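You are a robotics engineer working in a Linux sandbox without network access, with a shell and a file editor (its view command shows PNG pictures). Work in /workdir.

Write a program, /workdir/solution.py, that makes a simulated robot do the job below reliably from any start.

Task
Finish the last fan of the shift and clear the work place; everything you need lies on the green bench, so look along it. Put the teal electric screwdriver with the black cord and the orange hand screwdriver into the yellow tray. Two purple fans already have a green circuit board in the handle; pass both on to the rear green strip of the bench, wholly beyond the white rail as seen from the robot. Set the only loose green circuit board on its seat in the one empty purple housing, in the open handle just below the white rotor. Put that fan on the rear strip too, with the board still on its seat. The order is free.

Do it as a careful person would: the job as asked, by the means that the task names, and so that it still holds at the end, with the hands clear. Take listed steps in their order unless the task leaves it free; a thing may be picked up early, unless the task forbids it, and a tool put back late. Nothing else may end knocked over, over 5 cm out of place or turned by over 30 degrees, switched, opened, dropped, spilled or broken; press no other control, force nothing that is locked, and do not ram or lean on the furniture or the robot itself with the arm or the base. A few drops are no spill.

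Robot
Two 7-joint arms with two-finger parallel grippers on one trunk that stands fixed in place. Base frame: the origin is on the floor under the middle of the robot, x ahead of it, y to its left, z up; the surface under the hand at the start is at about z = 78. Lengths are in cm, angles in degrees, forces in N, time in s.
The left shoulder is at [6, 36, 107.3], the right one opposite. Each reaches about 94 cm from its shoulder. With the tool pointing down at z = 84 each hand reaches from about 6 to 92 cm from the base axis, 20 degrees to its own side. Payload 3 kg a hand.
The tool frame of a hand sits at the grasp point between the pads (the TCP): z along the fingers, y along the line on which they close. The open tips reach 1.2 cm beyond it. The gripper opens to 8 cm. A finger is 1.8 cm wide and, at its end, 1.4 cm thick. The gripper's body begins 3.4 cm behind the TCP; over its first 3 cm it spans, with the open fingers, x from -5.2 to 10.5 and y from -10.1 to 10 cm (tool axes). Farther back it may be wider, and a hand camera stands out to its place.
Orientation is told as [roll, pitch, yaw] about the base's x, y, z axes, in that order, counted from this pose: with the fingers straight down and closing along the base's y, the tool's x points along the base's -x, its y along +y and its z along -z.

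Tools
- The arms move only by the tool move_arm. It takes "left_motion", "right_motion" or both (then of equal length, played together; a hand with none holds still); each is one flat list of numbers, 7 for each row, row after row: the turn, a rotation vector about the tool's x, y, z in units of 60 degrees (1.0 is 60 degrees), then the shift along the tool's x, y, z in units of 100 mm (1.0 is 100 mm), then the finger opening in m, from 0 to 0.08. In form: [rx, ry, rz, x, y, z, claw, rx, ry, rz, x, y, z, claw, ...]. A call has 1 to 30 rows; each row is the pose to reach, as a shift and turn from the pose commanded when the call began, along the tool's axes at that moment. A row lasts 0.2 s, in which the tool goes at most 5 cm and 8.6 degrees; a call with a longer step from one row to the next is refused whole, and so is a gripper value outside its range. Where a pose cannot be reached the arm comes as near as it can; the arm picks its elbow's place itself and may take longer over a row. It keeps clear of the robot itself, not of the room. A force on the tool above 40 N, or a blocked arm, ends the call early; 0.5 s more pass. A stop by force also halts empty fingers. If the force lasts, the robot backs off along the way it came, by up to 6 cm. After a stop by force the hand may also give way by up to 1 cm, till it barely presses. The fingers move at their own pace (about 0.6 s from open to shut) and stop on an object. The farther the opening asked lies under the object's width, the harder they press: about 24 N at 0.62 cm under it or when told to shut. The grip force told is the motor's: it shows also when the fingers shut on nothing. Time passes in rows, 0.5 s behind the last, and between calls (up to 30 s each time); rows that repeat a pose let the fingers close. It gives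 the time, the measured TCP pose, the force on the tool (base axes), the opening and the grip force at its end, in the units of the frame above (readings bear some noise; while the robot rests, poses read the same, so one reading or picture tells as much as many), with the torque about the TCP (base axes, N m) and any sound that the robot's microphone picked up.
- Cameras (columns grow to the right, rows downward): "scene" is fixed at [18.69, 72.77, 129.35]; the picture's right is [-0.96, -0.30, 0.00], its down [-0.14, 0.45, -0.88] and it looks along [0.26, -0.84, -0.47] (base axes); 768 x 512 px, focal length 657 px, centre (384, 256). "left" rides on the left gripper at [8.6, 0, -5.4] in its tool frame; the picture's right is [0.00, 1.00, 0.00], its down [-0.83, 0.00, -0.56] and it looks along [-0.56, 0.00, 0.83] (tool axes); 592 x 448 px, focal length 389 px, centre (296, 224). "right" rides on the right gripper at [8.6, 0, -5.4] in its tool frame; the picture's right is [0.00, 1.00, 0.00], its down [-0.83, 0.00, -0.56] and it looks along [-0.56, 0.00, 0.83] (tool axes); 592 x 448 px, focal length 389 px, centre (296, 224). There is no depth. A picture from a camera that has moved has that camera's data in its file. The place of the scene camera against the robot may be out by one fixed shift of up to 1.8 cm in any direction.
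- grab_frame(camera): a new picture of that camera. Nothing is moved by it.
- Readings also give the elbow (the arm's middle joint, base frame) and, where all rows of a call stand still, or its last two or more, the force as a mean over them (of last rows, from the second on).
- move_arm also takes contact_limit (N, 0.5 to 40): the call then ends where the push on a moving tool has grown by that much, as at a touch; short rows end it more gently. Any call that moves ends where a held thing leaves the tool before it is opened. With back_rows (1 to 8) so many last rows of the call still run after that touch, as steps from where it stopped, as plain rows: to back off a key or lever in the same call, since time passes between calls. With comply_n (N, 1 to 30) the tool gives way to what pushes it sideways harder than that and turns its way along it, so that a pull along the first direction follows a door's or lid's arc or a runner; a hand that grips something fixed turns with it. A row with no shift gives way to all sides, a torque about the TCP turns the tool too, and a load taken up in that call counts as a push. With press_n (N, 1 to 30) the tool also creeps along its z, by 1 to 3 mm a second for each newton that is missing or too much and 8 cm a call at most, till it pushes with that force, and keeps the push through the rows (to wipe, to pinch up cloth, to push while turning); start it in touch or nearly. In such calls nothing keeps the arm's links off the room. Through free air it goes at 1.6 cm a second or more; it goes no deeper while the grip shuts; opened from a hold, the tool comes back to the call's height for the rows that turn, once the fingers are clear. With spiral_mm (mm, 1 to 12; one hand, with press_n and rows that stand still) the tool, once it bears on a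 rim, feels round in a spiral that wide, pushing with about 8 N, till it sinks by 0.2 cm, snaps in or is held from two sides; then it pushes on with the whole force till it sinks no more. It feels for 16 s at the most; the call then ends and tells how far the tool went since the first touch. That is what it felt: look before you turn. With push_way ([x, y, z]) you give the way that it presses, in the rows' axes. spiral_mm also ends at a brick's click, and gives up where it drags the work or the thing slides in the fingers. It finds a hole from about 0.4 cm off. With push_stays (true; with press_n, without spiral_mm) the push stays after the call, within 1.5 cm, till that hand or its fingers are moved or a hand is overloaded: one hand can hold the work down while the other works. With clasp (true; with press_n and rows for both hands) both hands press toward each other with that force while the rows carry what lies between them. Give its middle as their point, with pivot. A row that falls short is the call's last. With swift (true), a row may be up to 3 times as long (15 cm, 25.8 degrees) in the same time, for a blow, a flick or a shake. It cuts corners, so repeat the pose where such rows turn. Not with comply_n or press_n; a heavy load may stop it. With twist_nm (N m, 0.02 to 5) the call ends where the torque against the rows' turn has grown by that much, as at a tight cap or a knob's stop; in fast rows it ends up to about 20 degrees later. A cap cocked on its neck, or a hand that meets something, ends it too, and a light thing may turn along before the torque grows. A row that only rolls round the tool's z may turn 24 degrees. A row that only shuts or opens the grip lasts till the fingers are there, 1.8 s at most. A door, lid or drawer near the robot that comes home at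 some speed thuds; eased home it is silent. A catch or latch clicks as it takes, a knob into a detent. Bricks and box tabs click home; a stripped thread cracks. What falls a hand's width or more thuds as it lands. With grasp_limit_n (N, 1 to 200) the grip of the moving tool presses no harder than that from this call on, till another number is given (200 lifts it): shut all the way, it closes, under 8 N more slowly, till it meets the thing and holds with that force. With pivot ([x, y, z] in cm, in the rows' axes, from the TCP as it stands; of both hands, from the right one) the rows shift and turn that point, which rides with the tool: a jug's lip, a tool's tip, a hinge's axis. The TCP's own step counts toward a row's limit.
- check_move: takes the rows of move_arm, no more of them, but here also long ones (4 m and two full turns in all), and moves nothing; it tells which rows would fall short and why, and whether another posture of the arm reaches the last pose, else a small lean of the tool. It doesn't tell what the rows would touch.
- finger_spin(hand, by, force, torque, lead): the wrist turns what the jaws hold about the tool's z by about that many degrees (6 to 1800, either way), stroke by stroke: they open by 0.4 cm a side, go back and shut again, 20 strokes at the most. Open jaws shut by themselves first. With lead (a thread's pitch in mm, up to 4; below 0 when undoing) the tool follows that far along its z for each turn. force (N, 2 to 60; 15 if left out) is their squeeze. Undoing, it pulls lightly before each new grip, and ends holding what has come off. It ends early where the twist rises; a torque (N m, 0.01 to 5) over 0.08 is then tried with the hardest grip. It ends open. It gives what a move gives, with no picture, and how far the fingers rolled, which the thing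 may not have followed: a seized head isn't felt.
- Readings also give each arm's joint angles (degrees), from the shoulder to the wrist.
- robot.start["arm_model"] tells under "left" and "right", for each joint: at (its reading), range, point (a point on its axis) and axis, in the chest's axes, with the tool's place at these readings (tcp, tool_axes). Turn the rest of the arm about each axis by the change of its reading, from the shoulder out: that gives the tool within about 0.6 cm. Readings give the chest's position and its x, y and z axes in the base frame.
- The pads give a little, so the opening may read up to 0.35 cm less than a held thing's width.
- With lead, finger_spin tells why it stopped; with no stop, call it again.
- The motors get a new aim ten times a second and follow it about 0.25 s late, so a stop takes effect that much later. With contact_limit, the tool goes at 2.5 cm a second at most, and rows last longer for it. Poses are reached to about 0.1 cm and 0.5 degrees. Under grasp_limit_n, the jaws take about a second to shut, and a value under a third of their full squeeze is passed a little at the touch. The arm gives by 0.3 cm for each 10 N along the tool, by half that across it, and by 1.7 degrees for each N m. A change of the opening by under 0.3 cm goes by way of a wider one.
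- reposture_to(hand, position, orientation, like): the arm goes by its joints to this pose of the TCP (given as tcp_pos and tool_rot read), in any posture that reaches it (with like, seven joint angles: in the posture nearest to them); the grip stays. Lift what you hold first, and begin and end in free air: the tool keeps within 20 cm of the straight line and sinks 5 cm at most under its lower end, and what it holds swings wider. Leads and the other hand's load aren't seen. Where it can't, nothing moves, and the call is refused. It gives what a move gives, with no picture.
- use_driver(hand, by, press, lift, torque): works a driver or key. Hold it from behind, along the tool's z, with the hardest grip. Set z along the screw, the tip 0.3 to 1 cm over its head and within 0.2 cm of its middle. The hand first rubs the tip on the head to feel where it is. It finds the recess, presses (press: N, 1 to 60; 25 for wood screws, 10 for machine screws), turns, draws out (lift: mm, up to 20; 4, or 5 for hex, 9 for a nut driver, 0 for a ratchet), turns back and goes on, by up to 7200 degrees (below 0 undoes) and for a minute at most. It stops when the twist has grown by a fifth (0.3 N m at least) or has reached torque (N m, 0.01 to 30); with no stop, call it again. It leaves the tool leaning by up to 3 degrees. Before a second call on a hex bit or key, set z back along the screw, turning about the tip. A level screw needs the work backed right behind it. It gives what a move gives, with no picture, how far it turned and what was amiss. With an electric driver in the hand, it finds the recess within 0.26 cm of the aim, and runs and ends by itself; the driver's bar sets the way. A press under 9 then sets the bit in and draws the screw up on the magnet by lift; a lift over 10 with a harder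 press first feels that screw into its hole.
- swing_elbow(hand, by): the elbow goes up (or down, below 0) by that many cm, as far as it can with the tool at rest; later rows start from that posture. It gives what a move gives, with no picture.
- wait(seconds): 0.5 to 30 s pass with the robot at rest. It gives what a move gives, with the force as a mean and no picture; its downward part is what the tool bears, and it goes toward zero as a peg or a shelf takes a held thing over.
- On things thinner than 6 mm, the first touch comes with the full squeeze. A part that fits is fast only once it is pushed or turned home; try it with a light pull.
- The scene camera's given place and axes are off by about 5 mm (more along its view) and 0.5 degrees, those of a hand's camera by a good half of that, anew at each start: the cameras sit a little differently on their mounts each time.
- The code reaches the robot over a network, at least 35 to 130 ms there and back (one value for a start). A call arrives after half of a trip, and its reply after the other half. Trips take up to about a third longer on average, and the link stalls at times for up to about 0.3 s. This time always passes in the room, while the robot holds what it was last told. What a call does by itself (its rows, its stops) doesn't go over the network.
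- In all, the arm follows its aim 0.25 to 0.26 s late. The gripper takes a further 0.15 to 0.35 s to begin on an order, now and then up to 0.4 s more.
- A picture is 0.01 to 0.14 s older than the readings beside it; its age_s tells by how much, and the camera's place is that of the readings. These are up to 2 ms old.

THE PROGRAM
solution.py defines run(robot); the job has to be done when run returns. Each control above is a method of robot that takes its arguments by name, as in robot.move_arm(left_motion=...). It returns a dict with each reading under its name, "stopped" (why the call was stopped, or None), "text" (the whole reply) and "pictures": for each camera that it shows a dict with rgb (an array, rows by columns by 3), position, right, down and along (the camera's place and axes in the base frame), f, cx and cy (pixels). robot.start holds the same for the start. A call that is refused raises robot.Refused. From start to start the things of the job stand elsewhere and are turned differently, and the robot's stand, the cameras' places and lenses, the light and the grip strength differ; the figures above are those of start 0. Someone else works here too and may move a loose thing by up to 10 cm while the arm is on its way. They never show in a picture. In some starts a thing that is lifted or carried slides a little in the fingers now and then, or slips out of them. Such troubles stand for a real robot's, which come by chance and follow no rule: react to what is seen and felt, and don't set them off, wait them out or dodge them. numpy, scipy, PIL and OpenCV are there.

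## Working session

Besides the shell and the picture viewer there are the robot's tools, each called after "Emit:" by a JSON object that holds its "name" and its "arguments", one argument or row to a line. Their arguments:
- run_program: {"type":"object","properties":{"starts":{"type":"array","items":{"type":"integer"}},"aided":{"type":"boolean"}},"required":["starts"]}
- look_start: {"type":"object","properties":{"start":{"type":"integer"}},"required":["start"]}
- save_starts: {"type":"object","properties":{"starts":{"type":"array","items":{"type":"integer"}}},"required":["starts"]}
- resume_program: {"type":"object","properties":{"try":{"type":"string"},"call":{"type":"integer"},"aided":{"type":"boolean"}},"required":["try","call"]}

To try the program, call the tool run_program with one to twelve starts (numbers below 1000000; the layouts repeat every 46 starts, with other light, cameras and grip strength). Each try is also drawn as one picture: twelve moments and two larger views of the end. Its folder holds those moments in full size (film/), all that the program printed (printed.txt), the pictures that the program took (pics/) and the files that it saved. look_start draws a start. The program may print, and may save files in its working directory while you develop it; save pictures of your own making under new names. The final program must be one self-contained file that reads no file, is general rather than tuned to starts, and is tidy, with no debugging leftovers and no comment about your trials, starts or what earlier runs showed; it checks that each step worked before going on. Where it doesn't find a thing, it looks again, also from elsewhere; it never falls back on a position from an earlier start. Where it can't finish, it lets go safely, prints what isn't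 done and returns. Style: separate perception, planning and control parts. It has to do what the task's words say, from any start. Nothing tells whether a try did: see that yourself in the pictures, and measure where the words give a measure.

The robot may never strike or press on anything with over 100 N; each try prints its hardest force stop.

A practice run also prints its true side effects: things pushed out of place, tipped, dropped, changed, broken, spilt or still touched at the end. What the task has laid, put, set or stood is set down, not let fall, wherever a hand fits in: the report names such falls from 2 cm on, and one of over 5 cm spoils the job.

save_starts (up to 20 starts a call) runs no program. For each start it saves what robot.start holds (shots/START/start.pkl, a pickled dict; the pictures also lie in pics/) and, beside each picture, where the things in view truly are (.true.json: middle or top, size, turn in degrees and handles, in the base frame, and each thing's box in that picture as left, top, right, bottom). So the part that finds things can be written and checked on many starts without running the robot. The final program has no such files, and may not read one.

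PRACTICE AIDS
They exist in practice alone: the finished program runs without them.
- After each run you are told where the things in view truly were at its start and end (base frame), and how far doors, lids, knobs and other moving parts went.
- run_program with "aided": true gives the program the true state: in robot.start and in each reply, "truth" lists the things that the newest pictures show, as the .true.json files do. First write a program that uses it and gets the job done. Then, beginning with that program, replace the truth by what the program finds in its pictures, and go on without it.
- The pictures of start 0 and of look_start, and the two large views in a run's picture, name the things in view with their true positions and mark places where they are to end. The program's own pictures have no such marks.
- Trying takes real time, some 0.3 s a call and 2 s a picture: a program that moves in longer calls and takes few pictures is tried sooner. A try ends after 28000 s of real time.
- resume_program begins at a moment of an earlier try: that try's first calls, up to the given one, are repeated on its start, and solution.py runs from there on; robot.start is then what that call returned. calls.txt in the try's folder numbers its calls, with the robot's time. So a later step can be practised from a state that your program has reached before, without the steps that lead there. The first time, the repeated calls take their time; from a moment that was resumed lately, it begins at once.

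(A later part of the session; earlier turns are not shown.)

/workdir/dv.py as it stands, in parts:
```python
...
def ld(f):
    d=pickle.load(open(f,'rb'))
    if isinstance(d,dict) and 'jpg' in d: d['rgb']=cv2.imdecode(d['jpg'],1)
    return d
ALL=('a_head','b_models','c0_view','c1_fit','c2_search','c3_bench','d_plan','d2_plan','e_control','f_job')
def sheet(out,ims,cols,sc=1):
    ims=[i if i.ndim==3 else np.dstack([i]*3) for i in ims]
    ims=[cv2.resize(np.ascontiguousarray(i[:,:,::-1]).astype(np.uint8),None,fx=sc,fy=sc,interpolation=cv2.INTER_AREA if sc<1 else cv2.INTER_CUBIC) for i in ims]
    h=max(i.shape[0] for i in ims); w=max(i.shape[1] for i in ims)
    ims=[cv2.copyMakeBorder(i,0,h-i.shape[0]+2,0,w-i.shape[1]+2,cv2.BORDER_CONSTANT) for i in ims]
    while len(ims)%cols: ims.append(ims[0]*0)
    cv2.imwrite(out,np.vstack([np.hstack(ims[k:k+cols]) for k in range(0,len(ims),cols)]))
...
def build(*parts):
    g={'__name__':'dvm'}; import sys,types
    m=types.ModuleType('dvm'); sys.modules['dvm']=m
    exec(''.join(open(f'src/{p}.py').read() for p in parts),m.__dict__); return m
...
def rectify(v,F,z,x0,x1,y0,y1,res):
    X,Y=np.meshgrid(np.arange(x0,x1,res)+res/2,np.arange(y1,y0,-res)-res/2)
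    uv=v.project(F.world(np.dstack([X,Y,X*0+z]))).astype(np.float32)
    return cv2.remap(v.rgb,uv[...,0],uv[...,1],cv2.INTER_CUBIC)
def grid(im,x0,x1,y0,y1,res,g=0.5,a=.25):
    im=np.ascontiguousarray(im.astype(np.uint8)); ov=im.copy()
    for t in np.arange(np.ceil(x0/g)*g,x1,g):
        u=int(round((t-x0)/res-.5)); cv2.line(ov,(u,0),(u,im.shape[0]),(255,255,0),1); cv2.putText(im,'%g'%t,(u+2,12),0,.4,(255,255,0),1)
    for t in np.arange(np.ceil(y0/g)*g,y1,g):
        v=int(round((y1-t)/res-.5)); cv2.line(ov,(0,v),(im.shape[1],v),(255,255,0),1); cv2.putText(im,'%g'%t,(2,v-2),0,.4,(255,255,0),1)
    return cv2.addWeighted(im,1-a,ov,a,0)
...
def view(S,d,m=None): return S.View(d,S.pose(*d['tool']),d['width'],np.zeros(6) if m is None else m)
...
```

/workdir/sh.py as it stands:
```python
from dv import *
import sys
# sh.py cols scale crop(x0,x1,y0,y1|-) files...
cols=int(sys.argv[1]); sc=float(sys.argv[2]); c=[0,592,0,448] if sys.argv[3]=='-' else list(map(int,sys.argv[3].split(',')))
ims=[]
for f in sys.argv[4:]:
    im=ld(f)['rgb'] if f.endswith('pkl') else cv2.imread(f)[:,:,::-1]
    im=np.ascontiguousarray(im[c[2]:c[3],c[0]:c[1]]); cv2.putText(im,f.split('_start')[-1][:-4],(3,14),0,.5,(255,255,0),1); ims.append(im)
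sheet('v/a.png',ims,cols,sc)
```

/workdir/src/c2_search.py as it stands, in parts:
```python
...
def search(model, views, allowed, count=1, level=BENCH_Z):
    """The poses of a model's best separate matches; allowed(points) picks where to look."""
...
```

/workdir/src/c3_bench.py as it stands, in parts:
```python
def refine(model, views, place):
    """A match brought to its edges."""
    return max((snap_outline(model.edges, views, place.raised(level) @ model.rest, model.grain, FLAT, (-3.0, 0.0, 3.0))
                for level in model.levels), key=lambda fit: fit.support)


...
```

```bash
cd /workdir && cat > t37.py <<'E'
from dv import *
import sys
S=build(*ALL); ims=[]
for f in sys.argv[2:]:
    d=ld(f if f.endswith('pkl') else 'runs/%s_start%s/v%s.pkl'%tuple(f.split('/'))); v=view(S,d,d['mount'])
    if d['width']<2: im=cv2.resize(d['rgb'][150:370,170:390],(330,330),interpolation=cv2.INTER_CUBIC)
    else:
        F=max((S.refine(S.FAN,[v],p) for p in S.search(S.FAN,[v],lambda s:np.ones(len(s),bool),2)),key=lambda f:f.support).pose
        a=(-2.75,2.75,-5,2.15,0.0217); im=grid(rectify(v,F,3.5,*a),*a,g=1,a=.12)
    im=np.ascontiguousarray(im); cv2.putText(im,f[-10:],(30,30),0,.5,(255,0,255),1); ims.append(im)
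sheet('v/a.png',ims,int(sys.argv[1]))
E
python t37.py 4 025/1/22 025/1/30 025/1/31 025/1/32 025/2/19 025/2/27 025/2/28 025/2/29 025/4/22 025/4/30 025/4/31 025/4/32
```

```text
(no output)
```

View /workdir/v/a.png

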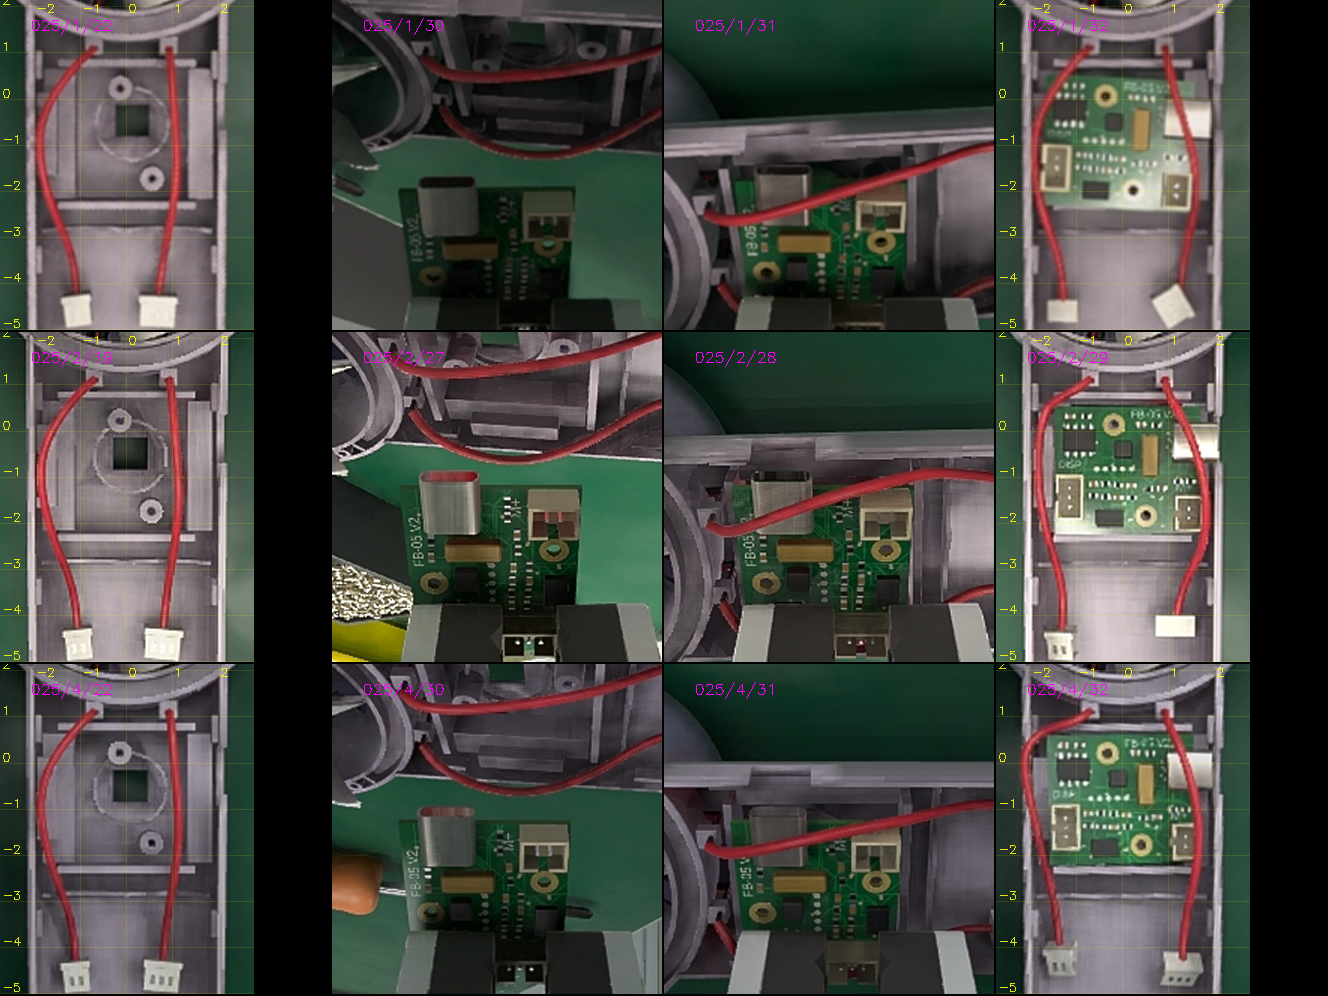

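```bash
cd /workdir && grep -v " sag " runs/025_start3/log.txt | cut -c1-165 | sed -n '25,36p;38,47p;56,92p'; echo; grep -v " sag " runs/025_start5/log.txt | cut -c1-165 | sed -n '62,100p'
```

```text
 250    board_on_fan v17 fan(34.82 1.40 78.00|-90.9 -0.0 0.0) => None
 258    confirm v18 True circuit board(53.72 0.69 78.44|171.3 12.0 0.0) moved 0.0 0.98
 259 > bring  fan(34.82 1.40 78.00|-90.9 -0.0 0.0) right g(0.00 -4.60 3.00|-90.0 -0.0 0.0) -> (31.82 4.40 78.00|-90.9 -0.0 0.0)
 281    still v19 0.96 (0.02 0.06 0.00|-0.3 -0.0 0.0)
 295    carry n 4 z 83.2..83.2 w 4.2
 309    release at (27.23 4.56 80.99|179.2 -0.1 0.0) w 4.2
 329    confirm v20 True fan(31.94 4.43 78.00|-91.4 -0.0 0.0) moved 0.1 0.97
 329    board_on_fan v20 fan(31.94 4.43 78.00|-91.4 -0.0 0.0) => None
 335    confirm v21 True circuit board(53.73 0.65 78.44|171.1 12.0 0.0) moved 0.0 0.99
 363    mount_from_fan [v22 v23 v24 ..4] (31.94 4.43 78.00|-91.4 -0.0 0.0) => fit0.97(31.93 4.45 78.00|-91.3 0.0 0.0)
 377    confirm v26 True circuit board(53.70 0.71 78.44|171.2 12.0 0.0) moved 0.1 0.98
 390    fit_tilted_board [v26 v27 v28] (53.70 0.71 78.44|171.2 12.0 0.0) => fit0.95(53.71 0.71 78.43|171.1 12.6 0.5)
 396    still v29 0.93 (0.01 -0.03 0.00|0.2 0.0 -0.0)
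 420    carry n 26 z 82.1..85.5 w 0.92
 443    board_in_hand v30 (-1.23 -0.60 1.47|180.0 6.0 -0.0) => (-1.18 -0.58 1.52|179.7 5.8 0.0)
 443    fan_under_hand v30 (31.93 4.45 78.00|-91.3 0.0 0.0) => None
 443  ! seat_board Trouble the held board or the fan under it is not where it should be
 443    TROUBLE Trouble the held board or the fan under it is not where it should be (30.53 5.88 86.42|87.7 -24.0 -7.6) [40, 13, 8, 150, -48, -10, 10]
 443    carry n 26 z 82.0..86.4 w 0.92
 462    release at (54.64 1.23 80.11|-8.7 -6.8 -0.3) w 0.92
 467    release at (54.62 1.19 83.14|-8.7 -6.8 -0.3) w 1.79
 478    confirm v31 True fan(31.21 4.50 78.00|-78.7 -0.0 0.0) moved 0.7 0.95
 543    fan_under_hand v37 (31.21 4.50 78.00|-78.7 -0.0 0.0) => (31.23 4.45 77.99|-78.5 -0.0 0.0)
 599    board_in_hand v38 (-1.23 -0.54 1.53|-179.1 6.7 1.8) => (-1.20 -0.56 1.58|-179.2 6.2 1.1)
 599    fan_under_hand v38 (31.23 4.45 77.99|-78.5 -0.0 0.0) => (31.61 4.26 78.04|-76.8 -0.0 0.0)
 619    release at (29.81 4.92 83.03|103.9 6.4 1.1) w 0.93
 636    confirm v39 True fan(31.56 4.10 78.00|-77.3 -0.0 0.0) moved 0.2 0.96
 636    board_on_fan v39 fan(31.56 4.10 78.00|-77.3 -0.0 0.0) => (30.80 3.82 81.22|-77.2 1.3 -0.1)
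 649    fit_tilted_board [v39 v40 v41] (30.80 3.82 81.22|-77.2 1.3 -0.1) => fit0.80(30.76 3.83 81.20|-77.1 0.7 0.9)
 649    seated True (-0.06 -0.05 0.06|0.3 0.7 0.9)
 649 > pursue  last fan onto the rear strip 
 653    confirm v42 True fan(31.56 4.12 78.00|-77.3 -0.0 0.0) moved 0.0 0.96
 668 > bring  fan(31.56 4.12 78.00|-77.3 -0.0 0.0) left g(0.00 -4.60 3.00|-90.0 -0.0 0.0) -> (81.66 2.01 78.00|-90.0 -0.0 0.0)
 698    still v43 0.89 (-0.03 -0.00 0.00|0.1 -0.0 0.0)
 717    carry n 28 z 83.2..85.8 w 4.19
 736  ! bring Touched stopped in row 10 (left hand): the force on the tool passed its limit at 40 N (the readings are from after the stop); the commanded pose is now
 736    TROUBLE Touched stopped in row 10 (left hand): the force on the tool passed its limit at 40 N (the readings are from after the stop); the commanded pose is  
 736    carry n 9 z 85.8..85.8 w 0.01
 744    release at (27.07 3.15 81.02|-167.4 0.1 0.2) w 0.01
 750    release at (27.05 3.15 84.00|-167.4 0.0 0.2) w 1.0
 762    confirm v44 True fan(37.39 3.17 78.00|-76.1 -0.0 0.0) moved 5.9 0.94
 763 > bring  fan(37.39 3.17 78.00|-76.1 -0.0 0.0) None
 763  ! bring Impasse no hand has a way to move the fan
 763 > pursue  hand screwdriver into the tray 
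 774    confirm v45 True yellow tray(52.03 -40.05 78.00|171.3 -0.0 0.0) moved 0.7 0.49
 782    confirm v46 True hand screwdriver(42.83 17.92 78.00|-83.8 -0.0 0.0) moved 0.5 0.72
 782 > bring  hand screwdriver(42.83 17.92 78.00|-83.8 -0.0 0.0) right g(-4.30 0.00 1.90|180.0 -0.0 0.0) -> (57.58 -38.17 78.30|-83.3 -0.0 0.0)
 802    still v47 0.50 (0.02 0.04 0.00|-0.9 -0.0 0.0)
 816    carry n 32 z 84.5..85.6 w 3.19
 838    release at (57.04 -33.92 80.18|96.9 0.3 -0.1) w 3.18
 849    confirm v48 True yellow tray(52.09 -40.04 78.00|170.9 -0.0 0.0) moved 0.1 0.51
 854    confirm v49 True hand screwdriver(57.68 -38.22 78.00|-80.1 -0.0 0.0) moved 0.3 0.44
 854 > pursue  electric screwdriver into the tray 
 858    confirm v50 True yellow tray(52.07 -40.05 78.00|171.0 -0.0 0.0) moved 0.0 0.53
 863    confirm v51 True electric screwdriver(29.76 -25.98 78.00|97.0 -0.0 0.0) moved 0.5 0.82
 877 > bring  electric screwdriver(29.76 -25.98 78.00|97.0 -0.0 0.0) left g(-0.75 0.00 1.90|180.0 -0.0 0.0) -> (59.76 -10.98 78.00|97.0 -0.0 0.0)
 912    still v52 0.38 (0.08 0.03 0.00|0.7 -0.0 0.0)
 933    carry n 19 z 83.5..84.5 w 5.01
 939  ! bring Slipped stopped in row 4 (left hand): the held thing left the tool; the commanded pose is now the measured one

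 647    board_on_fan v41 fan(41.06 12.49 78.00|-123.5 -0.0 0.0) => (40.24 12.87 81.34|-121.2 1.4 -5.6)
 659    fit_tilted_board [v41 v42 v43] (40.24 12.87 81.34|-121.2 1.4 -5.6) => fit0.82(40.25 12.87 81.31|-121.0 0.8 -5.7)
 659    seated False (-0.03 -0.13 0.18|2.4 0.8 -5.7)
 659 > seat_board  right True
 663    still v44 0.80 (-0.01 0.02 0.00|0.1 -0.0 -0.0)
 686  ! seat_board FellShort the right arm fell short
 686    TROUBLE FellShort the right arm fell short (40.57 14.25 83.11|59.6 4.9 5.6) [27, 37, 29, 109, -17, 45, 5]
 686    release at (40.57 14.25 83.11|59.6 4.9 5.6) w 1.42
 699 > unwind right (42.00 -58.00 112.00|0.0 0.0 0.0)
 716    confirm v45 True fan(41.36 11.86 78.00|-123.4 -0.0 0.0) moved 0.7 0.95
 717    board_on_fan v45 fan(41.36 11.86 78.00|-123.4 -0.0 0.0) => (40.55 12.25 81.37|-121.4 1.0 -6.2)
 732    fit_tilted_board [v45 v46 v47] (40.55 12.25 81.37|-121.4 1.0 -6.2) => fit0.81(40.56 12.25 81.35|-121.4 0.9 -5.7)
 732    seated False (-0.03 -0.13 0.20|1.9 0.9 -5.7)
 733 > seat_board  right True
 737    still v48 0.82 (0.01 0.01 0.00|0.2 -0.0 -0.0)
 779  ! seat_board Trouble the fingers met 0.0 cm instead of 0.9 cm
 779    TROUBLE Trouble the fingers met 0.0 cm instead of 0.9 cm (40.81 13.66 82.69|59.2 4.8 6.1) [24, 38, 32, 110, -19, 45, 6]
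 779    release at (40.81 13.66 82.69|59.2 4.8 6.1) w 0.0
 811    confirm v49 True fan(41.71 10.47 78.00|-118.2 -0.0 0.0) moved 1.4 0.97
 811    board_on_fan v49 fan(41.71 10.47 78.00|-118.2 -0.0 0.0) => (41.00 10.70 81.27|-118.2 -0.9 -0.6)
 826    fit_tilted_board [v49 v50 v51] (41.00 10.70 81.27|-118.2 -0.9 -0.6) => fit0.85(41.00 10.70 81.18|-118.1 0.1 0.3)
 826    seated True (-0.03 0.03 0.03|0.0 0.1 0.3)
 826 > pursue  last fan onto the rear strip 
 830    confirm v52 True fan(41.67 10.47 78.00|-118.2 -0.0 0.0) moved 0.0 0.97
 841 > bring  fan(41.67 10.47 78.00|-118.2 -0.0 0.0) right g(0.00 -4.60 3.00|-90.0 -0.0 0.0) -> (86.27 -15.97 78.00|-119.9 -0.0 0.0)
 857    still v53 0.95 (-0.05 0.03 0.00|0.1 -0.0 0.0)
 879    carry n 29 z 83.2..85.8 w 4.18
 902  ! bring Slipped stopped in row 11 (right hand): the held thing left the tool; the commanded pose is now the measured one
 902    TROUBLE Slipped stopped in row 11 (right hand): the held thing left the tool; the commanded pose is now the measured one (50.41 5.77 84.31|151.7 0.0 -0.5) [3
 902    release at (50.41 5.77 84.31|151.7 0.0 -0.5) w 0.0
 922    confirm v54 True fan(49.98 4.88 78.00|-107.6 -0.0 0.0) moved 4.7 0.59
 932 > bring  fan(49.98 4.88 78.00|-107.6 -0.0 0.0) right g(0.00 -4.60 3.00|-90.0 -0.0 0.0) -> (86.27 -15.97 78.00|-119.9 -0.0 0.0)
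 949    still v55 0.51 (0.01 -0.01 0.00|0.3 -0.0 0.0)
 970    carry n 23 z 83.2..85.8 w 4.18
1019    release at (82.16 -13.96 80.98|150.0 0.2 0.2) w 4.2
1032    confirm v56 True fan(85.33 -15.86 78.00|-120.5 -0.0 0.0) moved 0.9 0.97
1032 > pursue  hand screwdriver into the tray 
1037    confirm v57 True yellow tray(58.88 -36.72 78.00|-3.0 -0.0 0.0) moved 1.0 0.55
1050    confirm v58 True hand screwdriver(43.45 21.92 78.00|-7.6 -0.0 0.0) moved 0.2 0.87
```

```bash
cd /workdir && R=runs/025_start3; ls $R/film $R/pics | head -30 | tr '\n' ' '; grep -n "" $R/calls.txt | sed -n '196,216p' | cut -c1-200; python sh.py 3 0.7 - $R/v25.pkl $R/v29.pkl $R/v30.pkl $R/v31.pkl $R/v43.pkl $R/v44.pkl
```

```text
runs/025_start3/film: 00_0s.png 01_50s.png 02_85s.png 03_126s.png 04_189s.png 05_268s.png 06_351s.png 07_496s.png 08_698s.png 09_864s.png 10_1011s.png 11_1152s.png  runs/025_start3/pics: 000_left.json 000_left.png 000_right.json 000_right.png 000_scene.json 000_scene.png 002_left.json 002_left.png 005_left.json 005_left.png 007_left.json 007_left.png 011_right.json 011_right.png 014_right.json 196:196 384.1 s move_arm
197:197 387.9 s move_arm
198:198 389.9 s swing_elbow
199:199 389.9 s grab_frame
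200:200 395.4 s move_arm
201:201 396.5 s move_arm
202:202 396.6 s grab_frame
203:203 401.1 s move_arm
204:204 401.2 s grab_frame
205:205 406.0 s move_arm
206:206 406.9 s move_arm
207:207 411.9 s move_arm
208:208 414.9 s move_arm
209:209 414.9 s grab_frame
210:210 417.4 s move_arm
211:211 418.3 s move_arm
212:212 419.2 s move_arm
213:213 420.2 s move_arm
214:214 422.0 s move_arm
215:215 422.9 s move_arm
216:216 425.1 s move_arm
```

View /workdir/v/a.png

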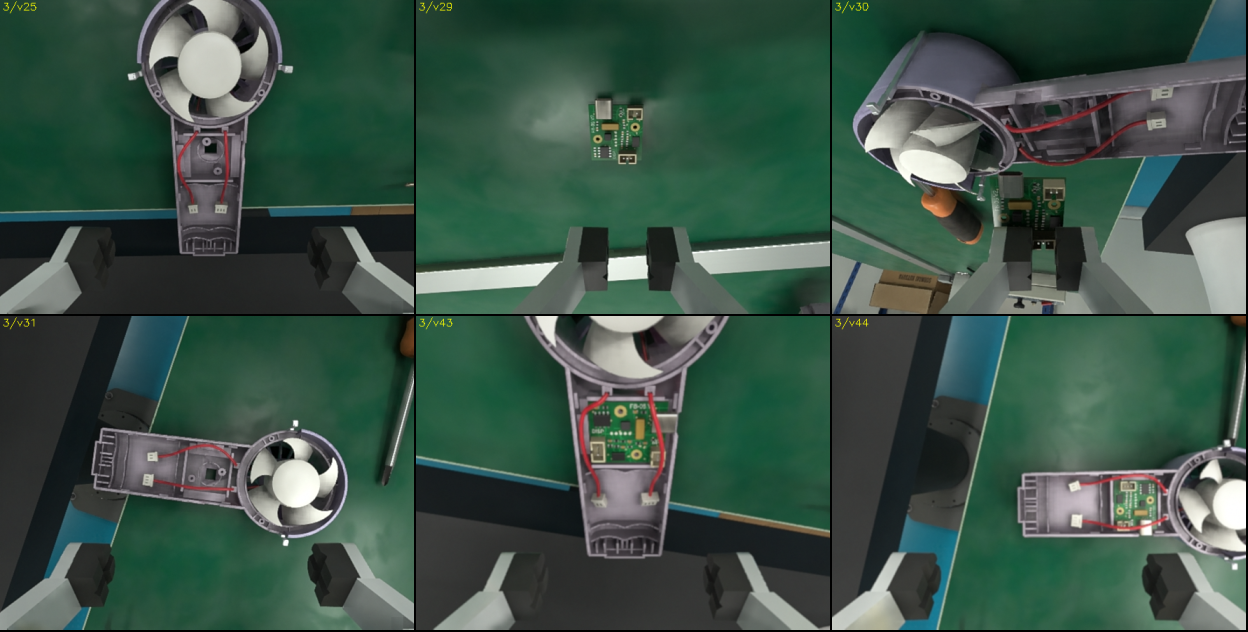

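```bash
cd /workdir && grep TRIAL runs/021_start2/log.txt runs/021_start4/log.txt | cut -d: -f2 | cut -c1-170; grep -n "stopped in row 10" runs/025_start3/log.txt | cut -c1-400; grep -n grab_frame runs/025_start3/calls.txt | sed -n '43,44p'; sed -n '208,228p' runs/025_start3/calls.txt | tr '\n' ';'; ls runs/025_start3/pics | sed -n '80,110p' | grep png | tr '\n' ' '
```

```text
  TRIAL -0.95 0.3 8 pre (-0.854 -0.611 1.593 | 179.9 0.1 0.0) tilt 12 F 0.4 w 0.93 F 0.4 w 0.9 tilt 12 z 80.4
  TRIAL -1.1 0.3 8 pre (-1.085 -0.695 1.506 | 179.9 -0.0 -0.0) tilt 9 F -0.4 w 0.9 F 0.2 w 0.9 tilt 9 z 80.4
  TRIAL -1.27 0.3 8 pre (-1.277 -0.592 1.520 | -179.6 -0.0 0.1) tilt 9 F 0.1 w 0.88 F 1.1 w 0.88 tilt 9 z 80.4
  TRIAL -0.95 0.22 8 pre (-1.000 -0.635 1.501 | -180.0 0.1 -0.2) tilt 9 F -0.1 w 0.93 F -0.1 w 0.93 tilt 9 z 80.4
  TRIAL -1.1 0.22 8 pre (-1.148 -0.574 1.469 | -180.0 0.1 -0.4) tilt 9 F 0.3 w 0.88 F 0.2 w 0.88 tilt 9 z 80.5
  TRIAL -1.27 0.22 8 pre (-1.251 -0.608 1.357 | -180.0 -0.3 0.3) tilt 9 F -0.4 w 0.91 F 0.4 w 0.91 tilt 9 z 80.5
  TRIAL -0.95 0.15 8 pre (-1.003 -0.608 1.410 | -179.9 0.2 -0.2) tilt 6 F 2.1 w 0.9 F 1.6 w 0.9 tilt 6 z 80.3
  TRIAL -1.1 0.15 8 pre (-1.183 -0.570 1.439 | -180.0 0.1 0.0) tilt 4 F 1.0 w 0.9 F -0.3 w 0.9 tilt 2 z 80.5
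  TRIAL -1.27 0.15 8 pre (-1.236 -0.506 1.403 | 180.0 0.3 -0.1) tilt 12 F -0.1 w 0.92 F 0.6 w 0.92 tilt 12 z 80.5
  TRIAL -0.95 0.3 8 pre (-0.949 -0.632 1.534 | -179.5 -0.1 0.1) tilt 12 F 0.6 w 0.92 F 0.0 w 0.92 tilt 11 z 80.4
  TRIAL -1.1 0.3 8 pre (-1.112 -0.572 1.468 | -179.8 0.0 0.1) tilt 9 F 0.5 w 0.91 F 0.1 w 0.91 tilt 9 z 80.4
  TRIAL -1.27 0.3 8 pre (-1.201 -0.547 1.577 | 179.9 0.1 -0.0) tilt 9 F 0.2 w 0.91 F 0.0 w 0.91 tilt 9 z 80.5
  TRIAL -0.95 0.22 8 pre (-0.999 -0.644 1.459 | -179.9 -0.4 0.1) tilt 2 F 2.6 w 0.0 F 4.1 w 0.0 tilt 12 z 78.4
  TRIAL -1.1 0.22 8 pre (-1.112 -0.635 1.503 | -179.8 0.1 -0.2) tilt 9 F -0.2 w 0.93 F -0.2 w 0.93 tilt 9 z 80.4
  TRIAL -1.27 0.22 8 pre (-1.231 -0.583 1.488 | -180.0 -0.2 -0.1) tilt 9 F 0.6 w 0.89 F -0.4 w 0.89 tilt 9 z 80.4
  TRIAL -0.95 0.15 8 pre (-0.979 -0.568 1.449 | 179.8 0.2 -0.0) tilt 7 F 1.5 w 0.9 F 2.5 w 0.9 tilt 8 z 80.3
  TRIAL -1.1 0.15 8 pre (-1.184 -0.549 1.460 | 179.7 -0.4 -0.0) tilt 8 F 1.6 w 0.9 F 0.3 w 0.9 tilt 5 z 80.5
  TRIAL -1.27 0.15 8 pre (-1.231 -0.525 1.346 | 179.8 -0.0 0.1) tilt 9 F 0.6 w 0.95 F 0.3 w 0.89 tilt 9 z 80.5
70: 736  ! bring Touched stopped in row 10 (left hand): the force on the tool passed its limit at 40 N (the readings are from after the stop); the commanded pose is now the me
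71: 736    TROUBLE Touched stopped in row 10 (left hand): the force on the tool passed its limit at 40 N (the readings are from after the stop); the commanded pose is  (41.08 2.72 84.45|-170.7 -0.2 -0.3) [110, 32, -62, 137, 49, 38, -161]
182:182 359.3 s grab_frame
199:199 389.9 s grab_frame
208 414.9 s move_arm;209 414.9 s grab_frame;210 417.4 s move_arm;211 418.3 s move_arm;212 419.2 s move_arm;213 420.2 s move_arm;214 422.0 s move_arm;215 422.9 s move_arm;216 425.1 s move_arm;217 426.4 s move_arm;218 428.2 s move_arm;219 432.8 s move_arm;220 435.7 s move_arm;221 438.3 s move_arm;222 439.9 s move_arm;223 441.9 s move_arm;224 444.6 s move_arm;225 444.6 s grab_frame;226 447.1 s move_arm;227 447.1 s grab_frame;228 449.5 s move_arm;182_right.png 196_right.png 204_right.png 206_right.png 208_right.png 210_right.png 216_left.png 234_left.png 238_left.png 240_left.png 245_right.png 263_right.png 265_right.png 267_right.png 269_right.png 274_left.png 
```

```bash
cd /workdir && sed -n '178,199p' runs/025_start3/calls.txt | tr '\n' ';'; python - <<'E'
from dv import *
for n in (43,):
    d=ld(f'runs/025_start3/v{n}.pkl'); print(d['side'],d['mount'],d['tool'])
E
```

```text
178 351.1 s move_arm;179 352.2 s move_arm;180 357.5 s move_arm;181 359.2 s move_arm;182 359.3 s grab_frame;183 361.8 s move_arm;184 362.7 s move_arm;185 363.9 s move_arm;186 365.8 s move_arm;187 367.3 s move_arm;188 368.9 s move_arm;189 371.3 s move_arm;190 372.3 s move_arm;191 374.4 s move_arm;192 376.9 s move_arm;193 378.7 s move_arm;194 380.6 s move_arm;195 382.2 s move_arm;196 384.1 s move_arm;197 387.9 s move_arm;198 389.9 s swing_elbow;199 389.9 s grab_frame;left [-0.10373567 -0.13256814 -0.37256064  0.00659473 -0.08676626 -0.28587092] [np.float64(27.12), np.float64(3.1), np.float64(86.07), -167.3, 0.0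, -0.1]
```

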